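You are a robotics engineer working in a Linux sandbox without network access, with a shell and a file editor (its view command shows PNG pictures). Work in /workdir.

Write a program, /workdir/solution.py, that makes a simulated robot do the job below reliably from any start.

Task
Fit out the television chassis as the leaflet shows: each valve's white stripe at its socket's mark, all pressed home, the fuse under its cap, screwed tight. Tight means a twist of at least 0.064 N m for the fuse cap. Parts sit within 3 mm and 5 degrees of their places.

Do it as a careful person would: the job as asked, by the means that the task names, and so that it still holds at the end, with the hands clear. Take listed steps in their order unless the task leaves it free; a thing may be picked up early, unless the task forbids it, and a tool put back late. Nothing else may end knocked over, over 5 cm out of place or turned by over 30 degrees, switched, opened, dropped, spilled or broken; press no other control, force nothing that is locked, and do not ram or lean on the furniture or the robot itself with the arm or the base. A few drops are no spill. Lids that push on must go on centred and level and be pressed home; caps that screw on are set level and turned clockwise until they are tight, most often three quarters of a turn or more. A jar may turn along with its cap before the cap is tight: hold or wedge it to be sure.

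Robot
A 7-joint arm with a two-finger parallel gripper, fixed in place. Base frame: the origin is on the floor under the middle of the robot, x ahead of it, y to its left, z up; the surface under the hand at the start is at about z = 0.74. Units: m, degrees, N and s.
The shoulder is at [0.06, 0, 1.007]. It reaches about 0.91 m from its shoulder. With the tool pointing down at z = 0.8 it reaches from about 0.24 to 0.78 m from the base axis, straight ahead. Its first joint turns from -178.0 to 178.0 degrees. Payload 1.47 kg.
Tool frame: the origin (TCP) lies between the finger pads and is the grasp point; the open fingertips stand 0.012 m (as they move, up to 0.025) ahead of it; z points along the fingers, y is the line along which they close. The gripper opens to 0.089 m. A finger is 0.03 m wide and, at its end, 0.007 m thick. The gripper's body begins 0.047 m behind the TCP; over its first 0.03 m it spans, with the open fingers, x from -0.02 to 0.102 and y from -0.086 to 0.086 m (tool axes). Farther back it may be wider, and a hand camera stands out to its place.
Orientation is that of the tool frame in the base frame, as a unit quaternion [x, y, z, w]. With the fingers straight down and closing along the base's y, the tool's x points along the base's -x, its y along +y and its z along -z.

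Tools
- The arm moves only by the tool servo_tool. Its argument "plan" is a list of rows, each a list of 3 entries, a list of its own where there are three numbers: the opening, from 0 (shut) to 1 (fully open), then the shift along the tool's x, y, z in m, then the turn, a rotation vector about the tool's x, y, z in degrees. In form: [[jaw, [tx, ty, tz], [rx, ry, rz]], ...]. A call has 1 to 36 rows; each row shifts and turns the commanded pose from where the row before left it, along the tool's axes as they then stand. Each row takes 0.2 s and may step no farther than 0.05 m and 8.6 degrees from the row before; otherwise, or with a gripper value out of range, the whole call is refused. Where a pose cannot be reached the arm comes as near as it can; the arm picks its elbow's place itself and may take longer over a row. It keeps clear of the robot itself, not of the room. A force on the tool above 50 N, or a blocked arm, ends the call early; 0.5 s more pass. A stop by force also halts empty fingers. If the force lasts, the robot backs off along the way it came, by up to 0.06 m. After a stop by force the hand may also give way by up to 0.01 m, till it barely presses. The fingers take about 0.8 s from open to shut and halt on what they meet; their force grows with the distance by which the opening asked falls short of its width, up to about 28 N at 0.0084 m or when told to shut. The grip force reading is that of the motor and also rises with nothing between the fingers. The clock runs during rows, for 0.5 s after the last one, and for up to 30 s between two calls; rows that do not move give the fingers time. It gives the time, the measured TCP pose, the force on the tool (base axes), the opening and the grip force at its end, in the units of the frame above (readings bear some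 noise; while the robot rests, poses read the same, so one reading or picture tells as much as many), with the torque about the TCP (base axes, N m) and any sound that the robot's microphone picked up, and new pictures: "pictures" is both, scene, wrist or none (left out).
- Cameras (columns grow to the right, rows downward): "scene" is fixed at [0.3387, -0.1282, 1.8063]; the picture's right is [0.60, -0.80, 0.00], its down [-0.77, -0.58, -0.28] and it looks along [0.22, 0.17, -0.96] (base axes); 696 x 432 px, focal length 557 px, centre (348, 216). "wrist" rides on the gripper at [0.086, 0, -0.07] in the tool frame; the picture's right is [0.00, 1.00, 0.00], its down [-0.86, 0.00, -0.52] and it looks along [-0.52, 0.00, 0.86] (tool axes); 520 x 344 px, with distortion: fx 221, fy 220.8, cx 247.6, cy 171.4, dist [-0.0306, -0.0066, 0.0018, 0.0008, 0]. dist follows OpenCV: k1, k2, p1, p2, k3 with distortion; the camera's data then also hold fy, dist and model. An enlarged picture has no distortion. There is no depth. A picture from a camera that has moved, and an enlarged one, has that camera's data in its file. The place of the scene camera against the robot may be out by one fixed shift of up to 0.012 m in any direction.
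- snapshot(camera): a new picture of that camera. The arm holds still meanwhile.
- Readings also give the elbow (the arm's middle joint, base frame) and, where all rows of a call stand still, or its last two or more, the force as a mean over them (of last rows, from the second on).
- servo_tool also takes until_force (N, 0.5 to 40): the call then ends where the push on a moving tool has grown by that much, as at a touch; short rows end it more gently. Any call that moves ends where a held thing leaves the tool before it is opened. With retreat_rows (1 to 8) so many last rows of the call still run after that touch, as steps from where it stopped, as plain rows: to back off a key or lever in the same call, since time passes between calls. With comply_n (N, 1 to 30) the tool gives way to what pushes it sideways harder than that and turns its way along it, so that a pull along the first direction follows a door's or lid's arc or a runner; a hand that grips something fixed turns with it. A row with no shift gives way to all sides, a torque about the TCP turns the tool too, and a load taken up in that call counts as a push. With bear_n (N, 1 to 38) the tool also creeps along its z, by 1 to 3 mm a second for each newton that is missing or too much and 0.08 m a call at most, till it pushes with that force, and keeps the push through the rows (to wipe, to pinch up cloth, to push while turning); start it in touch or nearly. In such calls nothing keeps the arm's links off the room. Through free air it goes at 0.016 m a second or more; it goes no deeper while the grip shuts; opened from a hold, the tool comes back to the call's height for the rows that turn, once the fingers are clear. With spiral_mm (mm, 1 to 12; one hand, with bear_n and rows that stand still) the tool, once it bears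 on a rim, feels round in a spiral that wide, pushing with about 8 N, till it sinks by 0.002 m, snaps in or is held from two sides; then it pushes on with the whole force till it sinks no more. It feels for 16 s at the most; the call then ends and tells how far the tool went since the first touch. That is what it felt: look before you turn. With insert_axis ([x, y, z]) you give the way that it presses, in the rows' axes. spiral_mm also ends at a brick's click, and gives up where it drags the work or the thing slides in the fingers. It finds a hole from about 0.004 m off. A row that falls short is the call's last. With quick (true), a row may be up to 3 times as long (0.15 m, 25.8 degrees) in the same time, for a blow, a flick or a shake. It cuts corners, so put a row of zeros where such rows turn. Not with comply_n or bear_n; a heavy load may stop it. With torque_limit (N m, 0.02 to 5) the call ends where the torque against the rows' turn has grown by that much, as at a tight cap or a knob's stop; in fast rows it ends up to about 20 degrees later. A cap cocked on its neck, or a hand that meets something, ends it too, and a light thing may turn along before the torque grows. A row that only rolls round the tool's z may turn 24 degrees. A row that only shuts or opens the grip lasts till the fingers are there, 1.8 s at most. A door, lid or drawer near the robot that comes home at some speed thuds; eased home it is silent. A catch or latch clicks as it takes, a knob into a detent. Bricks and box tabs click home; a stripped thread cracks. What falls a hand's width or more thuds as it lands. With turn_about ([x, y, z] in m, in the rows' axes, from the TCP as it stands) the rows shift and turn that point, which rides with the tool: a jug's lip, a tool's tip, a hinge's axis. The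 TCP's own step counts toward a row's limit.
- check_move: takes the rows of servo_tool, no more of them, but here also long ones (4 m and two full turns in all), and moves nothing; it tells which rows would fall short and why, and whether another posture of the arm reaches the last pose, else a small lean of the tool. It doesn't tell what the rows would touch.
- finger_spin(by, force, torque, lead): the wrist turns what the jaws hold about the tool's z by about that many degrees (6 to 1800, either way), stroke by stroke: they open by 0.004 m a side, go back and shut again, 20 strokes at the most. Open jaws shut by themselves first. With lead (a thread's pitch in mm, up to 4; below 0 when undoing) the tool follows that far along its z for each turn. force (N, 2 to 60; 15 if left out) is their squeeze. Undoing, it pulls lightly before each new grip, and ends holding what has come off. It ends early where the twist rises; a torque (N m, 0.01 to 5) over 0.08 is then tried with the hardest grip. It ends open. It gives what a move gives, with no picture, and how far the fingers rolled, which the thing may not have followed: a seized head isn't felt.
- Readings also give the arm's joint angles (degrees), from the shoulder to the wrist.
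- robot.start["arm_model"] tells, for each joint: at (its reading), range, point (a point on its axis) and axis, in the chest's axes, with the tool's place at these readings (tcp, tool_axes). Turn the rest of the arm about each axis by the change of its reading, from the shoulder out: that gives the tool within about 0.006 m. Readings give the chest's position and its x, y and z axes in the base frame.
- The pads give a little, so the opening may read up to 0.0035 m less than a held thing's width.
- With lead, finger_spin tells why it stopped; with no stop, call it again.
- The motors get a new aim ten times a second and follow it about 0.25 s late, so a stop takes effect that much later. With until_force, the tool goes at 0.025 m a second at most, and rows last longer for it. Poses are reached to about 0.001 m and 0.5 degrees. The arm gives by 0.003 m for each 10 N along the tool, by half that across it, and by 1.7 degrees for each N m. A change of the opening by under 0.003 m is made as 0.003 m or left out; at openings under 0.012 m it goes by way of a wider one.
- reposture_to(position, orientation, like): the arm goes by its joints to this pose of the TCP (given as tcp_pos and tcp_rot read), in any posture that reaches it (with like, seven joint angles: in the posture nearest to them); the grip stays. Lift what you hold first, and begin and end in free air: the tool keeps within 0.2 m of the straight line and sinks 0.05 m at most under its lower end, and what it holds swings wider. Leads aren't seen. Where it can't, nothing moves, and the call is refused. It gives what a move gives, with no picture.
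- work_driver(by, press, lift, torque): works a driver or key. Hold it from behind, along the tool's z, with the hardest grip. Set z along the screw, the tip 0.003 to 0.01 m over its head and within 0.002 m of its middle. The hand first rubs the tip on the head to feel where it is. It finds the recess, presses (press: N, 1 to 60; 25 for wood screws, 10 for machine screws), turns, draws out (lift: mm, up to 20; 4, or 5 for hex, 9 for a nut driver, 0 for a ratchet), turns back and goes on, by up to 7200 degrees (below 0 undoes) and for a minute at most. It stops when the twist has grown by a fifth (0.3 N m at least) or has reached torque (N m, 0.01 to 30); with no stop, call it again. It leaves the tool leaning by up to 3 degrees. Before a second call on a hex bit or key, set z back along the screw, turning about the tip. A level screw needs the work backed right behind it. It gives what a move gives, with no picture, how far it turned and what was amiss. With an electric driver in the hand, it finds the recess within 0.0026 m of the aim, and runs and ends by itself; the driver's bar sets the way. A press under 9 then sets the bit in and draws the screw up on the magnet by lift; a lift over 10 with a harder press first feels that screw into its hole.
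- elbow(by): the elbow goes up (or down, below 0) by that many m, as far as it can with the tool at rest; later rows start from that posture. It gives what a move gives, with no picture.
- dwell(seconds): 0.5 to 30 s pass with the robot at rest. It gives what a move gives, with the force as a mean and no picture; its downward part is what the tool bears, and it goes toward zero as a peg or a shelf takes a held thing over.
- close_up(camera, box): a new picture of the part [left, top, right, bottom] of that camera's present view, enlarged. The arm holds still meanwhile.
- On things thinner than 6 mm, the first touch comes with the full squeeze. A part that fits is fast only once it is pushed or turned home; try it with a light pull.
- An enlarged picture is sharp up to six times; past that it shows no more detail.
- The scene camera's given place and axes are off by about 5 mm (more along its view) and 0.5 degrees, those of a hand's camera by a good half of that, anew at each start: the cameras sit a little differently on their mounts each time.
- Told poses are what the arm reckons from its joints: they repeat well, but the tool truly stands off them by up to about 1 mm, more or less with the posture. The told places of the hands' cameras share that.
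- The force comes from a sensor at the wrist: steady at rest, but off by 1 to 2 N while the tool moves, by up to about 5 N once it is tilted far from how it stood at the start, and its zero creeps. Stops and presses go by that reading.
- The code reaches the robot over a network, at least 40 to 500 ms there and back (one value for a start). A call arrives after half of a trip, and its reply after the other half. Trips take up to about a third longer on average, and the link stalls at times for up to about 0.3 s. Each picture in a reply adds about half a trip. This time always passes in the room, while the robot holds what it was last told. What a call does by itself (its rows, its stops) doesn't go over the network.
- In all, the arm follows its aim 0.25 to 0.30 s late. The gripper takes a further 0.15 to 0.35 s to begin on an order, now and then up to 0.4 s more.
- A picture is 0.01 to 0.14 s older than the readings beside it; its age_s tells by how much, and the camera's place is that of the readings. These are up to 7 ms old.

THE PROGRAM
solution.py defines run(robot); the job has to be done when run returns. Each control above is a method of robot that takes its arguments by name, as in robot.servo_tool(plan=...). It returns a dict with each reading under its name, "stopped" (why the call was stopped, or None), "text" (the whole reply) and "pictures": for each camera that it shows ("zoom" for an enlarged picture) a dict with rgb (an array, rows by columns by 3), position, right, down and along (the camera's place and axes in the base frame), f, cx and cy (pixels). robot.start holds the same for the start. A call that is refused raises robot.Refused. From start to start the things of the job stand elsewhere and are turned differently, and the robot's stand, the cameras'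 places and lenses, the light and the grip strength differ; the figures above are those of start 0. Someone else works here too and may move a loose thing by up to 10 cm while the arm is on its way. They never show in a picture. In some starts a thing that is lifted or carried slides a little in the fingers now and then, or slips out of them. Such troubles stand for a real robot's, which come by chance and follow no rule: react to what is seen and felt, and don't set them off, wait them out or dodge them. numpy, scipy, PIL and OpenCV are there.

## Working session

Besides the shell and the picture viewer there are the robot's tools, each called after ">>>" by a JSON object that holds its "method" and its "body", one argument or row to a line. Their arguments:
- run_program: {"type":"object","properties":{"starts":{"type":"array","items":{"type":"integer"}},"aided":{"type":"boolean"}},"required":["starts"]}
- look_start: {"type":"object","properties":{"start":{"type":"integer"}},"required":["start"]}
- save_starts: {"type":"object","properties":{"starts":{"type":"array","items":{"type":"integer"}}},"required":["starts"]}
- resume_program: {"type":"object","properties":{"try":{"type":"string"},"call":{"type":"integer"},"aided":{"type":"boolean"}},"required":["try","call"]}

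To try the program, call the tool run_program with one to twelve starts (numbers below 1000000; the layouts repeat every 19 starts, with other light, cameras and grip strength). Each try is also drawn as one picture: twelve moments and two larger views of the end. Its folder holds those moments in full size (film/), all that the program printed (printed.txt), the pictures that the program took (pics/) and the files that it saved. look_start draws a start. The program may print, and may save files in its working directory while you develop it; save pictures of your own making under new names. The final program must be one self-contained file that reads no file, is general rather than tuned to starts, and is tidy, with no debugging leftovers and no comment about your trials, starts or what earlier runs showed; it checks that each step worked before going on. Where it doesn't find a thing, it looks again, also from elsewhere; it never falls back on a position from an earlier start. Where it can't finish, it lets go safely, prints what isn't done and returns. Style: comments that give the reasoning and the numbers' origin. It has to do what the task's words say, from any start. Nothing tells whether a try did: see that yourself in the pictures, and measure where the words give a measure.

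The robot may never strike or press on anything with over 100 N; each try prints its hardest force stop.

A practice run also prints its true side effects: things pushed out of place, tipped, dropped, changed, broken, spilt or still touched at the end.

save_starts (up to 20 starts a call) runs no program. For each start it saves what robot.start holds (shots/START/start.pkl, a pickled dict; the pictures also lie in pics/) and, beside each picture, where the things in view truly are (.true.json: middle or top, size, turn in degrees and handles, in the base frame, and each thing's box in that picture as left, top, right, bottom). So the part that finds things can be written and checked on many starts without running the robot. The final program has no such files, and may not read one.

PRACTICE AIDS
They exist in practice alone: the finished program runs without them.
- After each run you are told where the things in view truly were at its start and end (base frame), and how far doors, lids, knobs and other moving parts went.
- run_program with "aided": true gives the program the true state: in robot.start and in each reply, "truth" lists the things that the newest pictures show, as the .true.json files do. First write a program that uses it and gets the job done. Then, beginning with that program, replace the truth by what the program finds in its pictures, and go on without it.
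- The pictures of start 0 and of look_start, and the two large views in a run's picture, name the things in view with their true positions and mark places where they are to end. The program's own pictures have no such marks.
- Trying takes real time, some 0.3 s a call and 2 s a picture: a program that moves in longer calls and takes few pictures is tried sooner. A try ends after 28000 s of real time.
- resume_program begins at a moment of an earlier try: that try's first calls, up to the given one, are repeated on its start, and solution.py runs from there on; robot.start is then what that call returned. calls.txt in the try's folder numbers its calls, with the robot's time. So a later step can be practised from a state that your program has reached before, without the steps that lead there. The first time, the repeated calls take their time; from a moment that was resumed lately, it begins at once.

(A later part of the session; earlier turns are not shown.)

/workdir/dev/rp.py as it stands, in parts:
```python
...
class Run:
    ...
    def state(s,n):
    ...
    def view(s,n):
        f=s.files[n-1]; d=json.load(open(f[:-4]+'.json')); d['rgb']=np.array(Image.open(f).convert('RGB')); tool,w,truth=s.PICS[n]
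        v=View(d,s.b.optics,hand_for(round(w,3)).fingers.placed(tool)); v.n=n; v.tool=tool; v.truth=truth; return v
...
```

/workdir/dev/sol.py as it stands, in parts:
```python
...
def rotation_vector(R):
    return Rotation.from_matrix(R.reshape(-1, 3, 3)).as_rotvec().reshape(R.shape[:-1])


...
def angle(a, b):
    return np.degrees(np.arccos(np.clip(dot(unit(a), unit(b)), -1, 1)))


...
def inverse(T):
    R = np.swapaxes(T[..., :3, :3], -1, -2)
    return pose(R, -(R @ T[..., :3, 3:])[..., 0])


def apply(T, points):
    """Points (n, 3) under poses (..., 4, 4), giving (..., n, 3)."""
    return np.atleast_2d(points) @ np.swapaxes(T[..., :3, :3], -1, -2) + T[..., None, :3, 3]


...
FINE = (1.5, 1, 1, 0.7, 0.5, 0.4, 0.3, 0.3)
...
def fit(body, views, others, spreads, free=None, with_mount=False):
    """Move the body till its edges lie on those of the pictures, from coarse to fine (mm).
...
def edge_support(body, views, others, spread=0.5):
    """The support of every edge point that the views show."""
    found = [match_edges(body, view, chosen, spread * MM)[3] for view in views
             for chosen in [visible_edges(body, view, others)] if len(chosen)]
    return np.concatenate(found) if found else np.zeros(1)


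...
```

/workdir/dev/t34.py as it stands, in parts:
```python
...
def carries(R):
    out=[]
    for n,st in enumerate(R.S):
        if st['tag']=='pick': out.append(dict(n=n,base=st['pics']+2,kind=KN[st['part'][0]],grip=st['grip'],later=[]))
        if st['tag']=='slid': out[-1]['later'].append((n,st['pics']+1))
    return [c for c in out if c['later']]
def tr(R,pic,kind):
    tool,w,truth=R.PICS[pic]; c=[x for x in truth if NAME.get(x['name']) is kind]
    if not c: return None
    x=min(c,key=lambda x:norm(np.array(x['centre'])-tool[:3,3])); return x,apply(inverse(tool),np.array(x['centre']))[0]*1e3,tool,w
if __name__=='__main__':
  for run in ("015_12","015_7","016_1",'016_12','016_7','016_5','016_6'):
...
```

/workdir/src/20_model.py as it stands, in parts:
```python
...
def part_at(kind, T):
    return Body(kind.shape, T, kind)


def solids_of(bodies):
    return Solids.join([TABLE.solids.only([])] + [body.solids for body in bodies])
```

```bash
cd /workdir; cat > dev/t42.py <<'E'
from t34 import *
NO=solids_of([])
def held_fit(kind,v,T,spreads,rot=True):
    x,y,z=v.tool[:3,:3].T
    free=[np.r_[x,0,0,0],np.r_[z,0,0,0]]+[np.r_[0,0,0,y]]*rot
    p=fit(part_at(kind,v.tool@T),[v],NO,spreads,free); e=edge_support(p,[v],NO)
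    return inverse(v.tool)@p.T,e.mean(),len(e)
def sup(kind,v,T): return edge_support(part_at(kind,v.tool@T),[v],NO).mean()
def dd(kind,A,B): return '[%5.1f %5.1f|%5.1f]'%(*((apply(B,kind.middle)-apply(A,kind.middle))[0,[0,2]]*1e3),np.degrees(rotation_vector(B[:3,:3]@A[:3,:3].T))[1])
if __name__=='__main__':
  for run in sys.argv[1:]:
    R=Run(run)
    for c in carries(R):
        R.state(c['n']); kind=c['kind']; a=tr(R,c['base'],kind)
        if not a: continue
        v=R.view(c['base']); E=inverse(c['grip']); T0,s0,n0=held_fit(kind,v,E,FINE); te=a[1]-apply(E,kind.middle)[0]*1e3
        s='%-7s %3d %-9s p%3d true[%4.1f %4.1f] fit%s s%.2f/%.2f n%3d'%(run,c['n'],kind.name[:9],angle(c['grip'][:3,2],-Z),te[0],te[2],dd(kind,E,T0),sup(kind,v,E),s0,n0)
        for n,pic in c['later'][:2]:
            b=tr(R,pic,kind)
            if not b: continue
            v=R.view(pic); T1,s1,_=held_fit(kind,v,T0,FINE); d=b[1]-a[1]
            s+=' || t[%4.1f %4.1f] %s %.2f/%.2f'%(d[0],d[2],dd(kind,T0,T1),sup(kind,v,T0),s1)
        print(s)
E
python3 dev/t42.py 016_1 016_12 016_7 016_6 016_5
```

```text
016_1    21 tall valv p  0 true[-1.2  1.1] fit[ -2.3  -0.5|  2.6] s0.46/0.58 n 77 || t[ 0.2 -0.0] [ -2.0   1.5|  1.6] 0.48/0.57 || t[ 0.9 -0.0] [ -2.1   1.9|  2.4] 0.40/0.44
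016_1    28 tall valv p  0 true[ 0.5  0.3] fit[ -0.2  -0.5|  1.2] s0.58/0.59 n 74 || t[-0.1  1.2] [ -1.9   1.4|  2.1] 0.49/0.56 || t[-0.4  0.7] [ -1.2   0.2|  0.5] 0.49/0.55
016_1    36 tall valv p  0 true[ 0.6  3.1] fit[ -1.4   1.5|  2.4] s0.63/0.68 n 76 || t[ 0.0 -0.3] [ -0.8   0.9|  0.8] 0.59/0.59 || t[-0.3 -1.3] [ -1.0   0.9|  1.5] 0.51/0.52
016_1    44 fat valve p104 true[-0.3  2.4] fit[ -0.5   1.7| -4.8] s0.59/0.61 n 87 || t[ 0.7 -0.6] [ -2.0   1.1| -0.4] 0.70/0.66 || t[ 0.5 -0.6] [ -1.9   1.2| -0.3] 0.67/0.70
016_1    49 fat valve p 59 true[ 1.9  1.6] fit[  0.6   0.0|  0.3] s0.68/0.76 n 38 || t[-6.0  1.9] [ -4.7   3.8| -0.6] 0.51/0.70 || t[-5.7  2.5] [ -4.0   3.0| -0.5] 0.53/0.77
016_1    54 fat valve p  0 true[ 0.0  2.7] fit[ -2.1   3.1|  2.5] s0.51/0.64 n 83 || t[ 0.2  0.3] [ -0.2  -1.2| -1.9] 0.50/0.54 || t[ 0.1 -0.7] [ -0.5  -0.8| -0.3] 0.46/0.57
016_1    62 top cap   p  0 true[ 1.2  0.9] fit[ -2.1   2.2|  5.4] s0.68/0.82 n 47 || t[-0.2 -0.7] [ -0.0  -0.3| -0.1] 0.73/0.79 || t[ 0.3 -0.5] [ -0.2  -0.4|  0.1] 0.66/0.73
016_1    70 short val p  0 true[-0.0  4.1] fit[ -3.0   4.0|  5.6] s0.49/0.63 n 65 || t[-0.2 -1.1] [ -0.5   0.1|  1.1] 0.57/0.61 || t[ 0.5 -0.2] [ -1.0   0.8|  2.3] 0.51/0.54
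016_1    77 short val p  0 true[ 0.7  2.8] fit[ -2.3   4.1|  6.9] s0.47/0.68 n 65 || t[ 0.8  0.3] [ -1.0   1.2|  1.4] 0.60/0.61 || t[-0.1  0.9] [ -1.0   1.0|  1.0] 0.54/0.57
016_1    86 short val p  0 true[ 1.4  0.4] fit[ -1.9   1.3|  6.1] s0.44/0.55 n 68 || t[-0.6 -0.2] [ -0.3  -0.0|  3.2] 0.66/0.69 || t[-0.6 -0.2] [  0.1  -0.4|  2.4] 0.63/0.69
016_1    94 short val p  0 true[ 0.7  0.5] fit[ -2.8   1.6|  6.6] s0.61/0.70 n 67 || t[-0.1  0.2] [  0.4  -0.8| -1.2] 0.63/0.67 || t[ 0.3  0.5] [  0.5  -0.6| -0.6] 0.61/0.61
016_1   102 short val p  0 true[ 1.0  0.3] fit[ -1.9   0.9|  5.3] s0.69/0.68 n 64 || t[-0.2  0.1] [ -1.8   1.9|  3.7] 0.50/0.57 || t[ 0.3  0.5] [ -1.7   1.2|  2.7] 0.50/0.58
016_1   110 short val p  0 true[ 0.9  2.2] fit[ -1.5   1.0|  3.1] s0.72/0.72 n 63 || t[ 0.5 -1.2] [  0.2   0.2|  1.3] 0.65/0.70 || t[-0.2 -0.4] [ -1.1   1.6|  4.8] 0.49/0.56
016_1   118 screening p  0 true[ 0.6  1.4] fit[ -1.2   2.0|  1.4] s0.49/0.57 n106 || t[ 0.8  0.0] [  0.6  -0.7| -0.1] 0.71/0.71 || t[ 0.7  0.2] [  1.0  -0.6| -0.0] 0.65/0.69
016_1   126 screening p  0 true[ 0.5  2.6] fit[ -1.0   1.2|  1.2] s0.63/0.70 n107 || t[-0.2 -1.4] [ -0.1  -0.1|  0.1] 0.64/0.65 || t[-0.6 -1.4] [ -0.1  -0.1|  0.1] 0.63/0.65
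016_1   134 screening p 45 true[-0.1  1.3] fit[  0.5  -0.3|  1.6] s0.69/0.70 n 61 || t[ 0.8  0.0] [ -1.5   0.3| -1.3] 0.56/0.84 || t[ 0.5 -0.4] [ -1.4   0.1| -1.4] 0.54/0.80
016_1   139 screening p  0 true[-0.5  0.3] fit[ -1.1   0.5|  1.3] s0.53/0.68 n106 || t[ 0.6  0.5] [ -0.1  -0.6| -0.5] 0.53/0.60 || t[ 0.6  1.0] [ -1.0  -0.1|  0.1] 0.58/0.78
016_1   147 screening p 75 true[ 1.5  0.3] fit[ -1.6   1.0| -0.1] s0.42/0.55 n115 || t[-1.2  0.1] [  2.0  -0.8| -0.1] 0.37/0.56 || t[-1.6  0.1] [  1.8  -0.2| -0.0] 0.37/0.60
016_1   152 screening p  0 true[ 0.3  0.8] fit[ -0.6   0.8|  1.4] s0.57/0.65 n106 || t[ 0.2  1.1] [ -0.4   0.0|  0.1] 0.71/0.74 || t[ 0.5  0.6] [ -0.5  -0.0|  0.2] 0.64/0.71
016_1   160 voltage s p105 true[ 0.1  1.6] fit[ -0.1   0.1|  0.1] s0.73/0.73 n 56 || t[ 0.6 -0.1] [ -1.6   1.4| -0.9] 0.69/0.77 || t[ 0.4 -0.1] [ -1.5   1.1| -0.4] 0.64/0.76
016_1   169 voltage s p 15 true[-2.1  1.1] fit[ -3.1   2.9| -0.3] s0.65/0.70 n 52 || t[ 0.4  0.0] [ -1.2  -0.7| -1.5] 0.23/0.58 || t[ 1.0 -0.1] [ -0.1  -1.3| -0.2] 0.42/0.68
016_1   177 fuse      p  7 true[ 0.2  0.6] fit[  0.1   2.1| 11.9] s0.72/0.68 n 49 || t[-0.1 -0.8] [ -3.2   2.0|  0.7] 0.50/0.69 || t[ 0.3 -0.5] [ -1.5   1.5|  5.8] 0.56/0.69
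016_1   193 fuse cap  p 75 true[ 1.3  1.8] fit[  1.1  -0.8|  3.1] s0.71/0.80 n 62 || t[-1.7 -0.2] [ -2.6   3.6| -7.5] 0.80/0.88 || t[-2.2 -0.2] [ -0.1   0.8|  0.0] 0.75/0.85
016_1   199 fuse cap  p 75 true[ 0.6  1.8] fit[  1.1  -1.1|  3.5] s0.71/0.81 n 62 || t[-1.1 -1.0] [ -2.7   3.4| -7.2] 0.83/0.88 || t[-1.4 -0.9] [ -2.3   2.9| -5.7] 0.79/0.79
016_1   210 fuse cap  p 75 true[-0.1  0.0] fit[ -3.2   1.0| -2.4] s0.38/0.76 n 63 || t[-0.7 -0.6] [  0.6   0.5| -0.1] 0.65/0.86 || t[-0.5 -0.5] [  0.7   0.3| -0.2] 0.70/0.84
016_1   216 fuse cap  p  0 true[ 0.1  0.7] fit[ -2.4   2.1|  3.2] s0.67/0.83 n 56 || t[ 0.2  0.0] [  0.2  -0.6|  0.5] 0.73/0.79
016_1   224 knob      p  0 true[ 0.8  2.2] fit[ -1.5   1.6|  0.0] s0.67/0.69 n 81 || t[ 0.4 -0.4] [ -0.1   0.3|  0.8] 0.73/0.74 || t[-0.0 -0.9] [  0.9  -1.0|  1.3] 0.60/0.61
016_1   232 knob      p  0 true[ 0.5  1.4] fit[ -0.2   1.1|  0.5] s0.60/0.83 n 80 || t[ 0.8  0.4] [ -1.6   0.7|  0.4] 0.52/0.67 || t[-0.2 -0.2] [ -1.9   0.3|  0.1] 0.38/0.71
016_12   20 tall valv p  0 true[-0.5  0.1] fit[  0.8   0.1| -0.8] s0.62/0.68 n 72 || t[ 0.3  0.4] [ -2.1  -0.3|  2.6] 0.51/0.59 || t[ 0.1  0.7] [ -2.4   0.3|  4.6] 0.45/0.51
016_12   28 tall valv p  0 true[-0.7 -0.6] fit[  0.3  -1.4| -0.4] s0.59/0.63 n 72 || t[ 0.8  0.3] [ -1.6   1.0|  1.4] 0.54/0.60 || t[ 0.6  0.9] [ -1.7   1.5|  2.9] 0.53/0.58
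016_12   36 fat valve p 60 true[-0.1 -0.7] fit[  1.6  -1.7|  0.9] s0.54/0.57 n 69 || t[-0.0  0.1] [ -1.7   0.7| -1.6] 0.32/0.55 || t[ 0.7  0.4] [ -2.8   1.4| -3.9] 0.34/0.58
016_12   42 fat valve p  0 true[ 0.3  1.0] fit[ -2.3   2.1|  2.1] s0.54/0.61 n 82 || t[-0.9 -0.2] [  1.2  -0.6| -1.3] 0.45/0.52 || t[-0.8  0.4] [  1.0  -0.6| -0.4] 0.46/0.49
016_12   50 top cap   p  0 true[-0.2 -0.5] fit[  0.5  -0.7|  4.8] s0.65/0.76 n 47 || t[ 0.7  0.3] [ -1.9   2.1|  0.9] 0.68/0.76 || t[ 0.3  0.3] [ -2.1   2.2|  0.9] 0.66/0.72
016_12   58 short val p  0 true[-0.2  0.4] fit[ -0.9  -0.1|  4.1] s0.69/0.73 n 67 || t[-0.5 -0.4] [  0.4  -0.2| -1.6] 0.65/0.67 || t[ 0.1 -0.2] [  0.0   0.1| -0.8] 0.60/0.61
016_12   66 short val p  0 true[-0.8  0.1] fit[ -1.0   0.3|  1.8] s0.69/0.67 n 63 || t[-0.1  0.0] [ -2.0   1.4|  4.6] 0.65/0.65 || t[ 0.3  1.1] [ -2.4   2.2|  5.2] 0.51/0.56
016_12   74 short val p 59 true[ 2.4  0.5] fit[  1.2   0.4| -4.2] s0.49/0.70 n 50 || t[ 0.2 -0.4] [  0.8   1.6| -1.6] 0.49/0.64 || t[-0.1 -0.1] [ -0.6   2.7| -2.6] 0.51/0.67
016_12   79 short val p  0 true[ 0.9  1.1] fit[ -1.5   0.7|  4.4] s0.63/0.67 n 67 || t[-1.2 -0.4] [  1.3  -0.6| -1.5] 0.53/0.63 || t[-0.9 -0.3] [ -0.5   1.6|  2.4] 0.51/0.52
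016_12   87 short val p 75 true[ 1.4 -0.4] fit[  1.3  -2.3|  2.2] s0.67/0.83 n 59 || t[-0.8 -0.3] [ -1.0   3.4| -3.3] 0.44/0.64 || t[ 0.1 -0.4] [  0.3   3.2| -4.4] 0.41/0.68
016_12   92 short val p  0 true[-1.1  0.2] fit[ -2.4   0.8|  4.5] s0.69/0.75 n 67 || t[-0.3  0.6] [ -0.3   1.0|  1.0] 0.57/0.67 || t[ 0.3  0.5] [ -1.0   1.6|  3.0] 0.56/0.61
016_12  100 screening p  0 true[-0.7  0.4] fit[  0.5  -0.8|  0.9] s0.50/0.64 n106 || t[ 0.9 -0.7] [  0.1   0.6|  0.3] 0.59/0.66 || t[ 0.4 -0.0] [ -0.5   0.7|  0.5] 0.61/0.64
016_12  108 screening p  0 true[-0.6 -0.1] fit[ -0.4   0.4|  1.2] s0.63/0.73 n106 || t[ 0.3  0.5] [ -0.4  -0.1|  0.4] 0.56/0.63 || t[-0.4  0.5] [ -0.1  -0.3|  0.5] 0.54/0.62
016_12  116 screening p 59 true[-0.4  0.6] fit[ -1.7  -1.7| -2.9] s0.36/0.48 n 85 || t[ 0.0 -0.1] [ -0.8   1.4|  0.9] 0.71/0.77 || t[-0.2  0.2] [ -0.6   0.8|  0.2] 0.78/0.82
016_12  121 screening p  0 true[ 0.1  0.4] fit[ -0.1   0.8|  0.9] s0.60/0.72 n106 || t[-0.5  0.7] [  0.1   0.7|  0.1] 0.60/0.76 || t[ 0.3  0.4] [  0.2   0.1|  0.3] 0.65/0.67
016_12  135 screening p 89 true[-0.2  0.7] fit[  0.5  -0.1|  0.4] s0.60/0.64 n 90 || t[ 0.5 -0.8] [ -0.8  -0.1| -0.3] 0.56/0.69 || t[ 0.1 -0.6] [ -0.7  -0.0| -0.7] 0.61/0.71
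016_12  140 screening p 59 true[ 1.1  0.9] fit[ -0.7  -3.1| -4.6] s0.48/0.49 n 91 || t[-0.9 -0.1] [ -0.4   2.8|  2.1] 0.64/0.80 || t[-0.4 -0.9] [ -0.5   2.5|  2.0] 0.68/0.81
016_12  145 screening p  0 true[-0.3 -0.1] fit[ -0.1   0.4|  0.9] s0.63/0.68 n106 || t[ 0.2  0.4] [  0.1  -0.2|  0.2] 0.74/0.75 || t[-0.6 -0.2] [  0.7  -0.9| -0.1] 0.57/0.61
016_12  153 voltage s p 89 true[ 0.2  0.5] fit[ -2.7   1.8|  0.4] s0.47/0.70 n 48 || t[-0.3  0.5] [ -0.5   1.2|  0.4] 0.59/0.68 || t[-0.2 -0.3] [  2.4  -1.2|  6.9] 0.47/0.51
016_12  158 voltage s p 89 true[-1.4  1.1] fit[ -2.8   2.4|  2.4] s0.56/0.67 n 48 || t[ 0.4 -0.1] [  0.5  -0.1| -1.4] 0.69/0.75 || t[ 0.7  0.3] [ -0.2   0.4| -2.2] 0.65/0.70
016_12  163 voltage s p 89 true[-1.0  0.6] fit[ -2.6   1.9|  1.2] s0.65/0.73 n 48 || t[-0.2 -0.0] [ -0.1  -0.6|  5.0] 0.43/0.55 || t[-1.0  0.2] [  0.8  -1.4|  7.8] 0.45/0.53
016_12  168 voltage s p 89 true[ 0.1  1.3] fit[ -2.9   3.2|  1.0] s0.54/0.60 n 48 || t[-0.3 -0.3] [  0.2   0.4| -0.6] 0.72/0.79 || t[-0.0 -0.3] [  1.5  -1.3| -0.1] 0.67/0.75
016_12  179 voltage s p 89 true[-0.2  0.7] fit[ -1.6   1.3|  2.4] s0.64/0.68 n 48 || t[-0.5 -0.5] [  0.1  -0.0|  5.1] 0.58/0.58 || t[-0.9  0.1] [  0.6  -0.7|  4.1] 0.60/0.57
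016_12  190 voltage s p 89 true[-0.2  0.6] fit[ -1.9   2.3|  0.2] s0.65/0.71 n 48 || t[ 0.2 -0.3] [ -1.3   1.0| -0.4] 0.60/0.70 || t[-0.6  0.0] [ -0.5   0.2| -1.0] 0.61/0.65
016_12  195 voltage s p 89 true[ 0.1  0.3] fit[ -0.6   0.4|  7.9] s0.57/0.58 n 45 || t[ 0.0  0.3] [  1.3  -0.6|  3.9] 0.58/0.68 || t[-0.1  0.4] [  1.0  -0.5|  3.8] 0.57/0.66
016_12  200 voltage s p 89 true[-1.0  0.1] fit[ -3.0   2.3| -0.3] s0.58/0.74 n 48 || t[-0.1  0.4] [  1.1  -1.4|  6.9] 0.50/0.55 || t[-0.2 -0.4] [  1.6  -1.7| 10.8] 0.47/0.52
016_12  205 voltage s p 89 true[-1.2  0.5] fit[ -2.6   1.9|  2.0] s0.53/0.62 n 48 || t[ 0.3  0.6] [  0.4   0.4| -0.2] 0.63/0.76 || t[ 0.0  0.4] [  0.2   0.5| -0.7] 0.58/0.70
016_12  210 voltage s p 89 true[-0.9  0.4] fit[ -1.1   0.8|  1.1] s0.64/0.63 n 48 || t[-0.3  0.3] [ -2.0   1.3|  3.4] 0.41/0.62 || t[-0.2 -0.5] [ -2.1   0.7|  0.6] 0.33/0.62
016_7    20 tall valv p  0 true[ 0.0 -0.3] fit[  0.3  -0.1| -1.5] s0.60/0.62 n 71 || t[-0.8  0.1] [ -2.4   0.1|  3.8] 0.56/0.65 || t[-0.8  0.1] [ -2.7   0.5|  4.5] 0.57/0.59
016_7    28 tall valv p  0 true[ 0.4  0.3] fit[ -0.9  -0.2|  2.3] s0.65/0.63 n 75 || t[ 0.5 -0.7] [  0.5  -0.6| -0.3] 0.61/0.61 || t[ 0.2 -0.2] [ -0.3  -0.1|  0.4] 0.61/0.62
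016_7    36 fat valve p120 true[-0.9  2.8] fit[ -2.7   3.4|  0.7] s0.27/0.47 n 75 || t[ 1.8  0.7] [  3.3  -0.9|  2.3] 0.40/0.72 || t[ 0.9  0.1] [  1.9  -0.1|  0.8] 0.37/0.64
016_7    41 fat valve p 75 true[ 0.6  1.0] fit[  0.4  -0.3|  0.2] s0.68/0.70 n 74 || t[ 9.6 -7.4] [ -0.9   0.1| -1.2] 0.24/0.26 || t[ 9.9 -7.8] [ -3.2   2.7| -2.7] 0.23/0.21
016_6    21 tall valv p  0 true[ 0.6 -0.8] fit[ -0.4  -1.2|  1.7] s0.72/0.69 n 76 || t[-0.4  1.0] [ -0.7   0.3|  0.7] 0.73/0.77 || t[-0.6  0.6] [ -0.4   0.4|  0.3] 0.73/0.73
016_6    29 tall valv p  0 true[-0.3  1.1] fit[ -1.8   2.5|  2.4] s0.65/0.65 n 76 || t[ 0.1  0.4] [  0.0  -0.1| -0.4] 0.63/0.64 || t[ 0.1  0.4] [  0.1   0.4|  0.1] 0.62/0.63
016_6    37 fat valve p104 true[ 0.1  0.4] fit[ -0.3   1.0| -3.3] s0.60/0.68 n 90 || t[-0.6  0.2] [ -2.2   1.9| -2.4] 0.66/0.68 || t[-0.5 -0.2] [ -2.4   2.1| -2.8] 0.63/0.70
016_6    42 fat valve p 59 true[ 0.8 -0.7] fit[  0.9  -0.3|  2.7] s0.33/0.65 n 40 || t[ 0.2  0.2] [  0.7   0.8|  0.1] 0.58/0.80 || t[ 0.3  0.3] [  1.0   0.9|  0.2] 0.56/0.83
016_6    47 fat valve p  0 true[ 0.8  0.5] fit[ -1.1   1.0|  1.4] s0.73/0.74 n 83 || t[-0.2  0.1] [ -0.1   0.8|  0.8] 0.51/0.56 || t[-0.5 -0.3] [  0.1   0.5|  1.0] 0.56/0.64
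016_6    55 top cap   p  0 true[ 0.9 -0.4] fit[ -1.4   1.2| -2.1] s0.71/0.76 n 50 || t[-0.6  0.0] [ -0.0   0.4|  7.5] 0.70/0.86 || t[-0.1  0.2] [ -0.2   0.3|  7.2] 0.66/0.79
016_6    63 short val p  0 true[-0.1  0.1] fit[ -1.6   0.0|  4.6] s0.80/0.82 n 67 || t[ 0.1 -0.1] [  0.6  -0.2| -1.3] 0.72/0.78 || t[-0.2 -0.4] [  0.5  -0.9| -1.5] 0.75/0.78
016_6    71 short val p  0 true[-0.2 -0.6] fit[ -2.0   0.8|  3.6] s0.79/0.81 n 67 || t[ 0.0  0.5] [  0.5  -0.7| -0.2] 0.78/0.82 || t[-0.3  0.5] [ -0.6   0.3|  2.2] 0.68/0.70
016_6    79 short val p 59 true[ 0.7  1.2] fit[ -0.9   1.8| -4.5] s0.54/0.71 n 55 || t[ 0.6 -0.8] [  1.0   1.0| -1.9] 0.71/0.66 || t[ 0.2  0.0] [  2.0  -0.7|  0.2] 0.75/0.81
016_6    84 short val p  0 true[ 0.4  0.1] fit[ -0.4  -0.3|  3.4] s0.72/0.76 n 67 || t[ 0.3 -0.4] [ -0.9   0.5|  0.6] 0.72/0.79 || t[-0.1 -0.2] [ -0.6   0.1|  1.0] 0.70/0.71
016_5    20 tall valv p  0 true[ 0.2  0.7] fit[ -1.8   1.1|  3.7] s0.57/0.62 n 78 || t[ 0.2 -0.7] [  0.2  -0.7| -2.0] 0.51/0.54 || t[-0.1 -1.0] [ -1.2   0.2| -1.2] 0.40/0.43
016_5    28 tall valv p 45 true[ 0.2  0.6] fit[  0.3   0.5| -4.1] s0.67/0.69 n 66 || t[-0.0  0.5] [ -0.0  -0.8|  2.3] 0.59/0.59 || t[ 0.2  0.2] [ -0.2  -0.9|  1.5] 0.57/0.62
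016_5    33 tall valv p  0 true[-0.2  0.4] fit[ -0.5   0.0|  1.3] s0.70/0.72 n 75 || t[ 0.5  0.2] [ -1.0   0.8|  0.0] 0.45/0.46 || t[ 0.6  0.1] [ -0.7  -0.1| -0.3] 0.54/0.58
```

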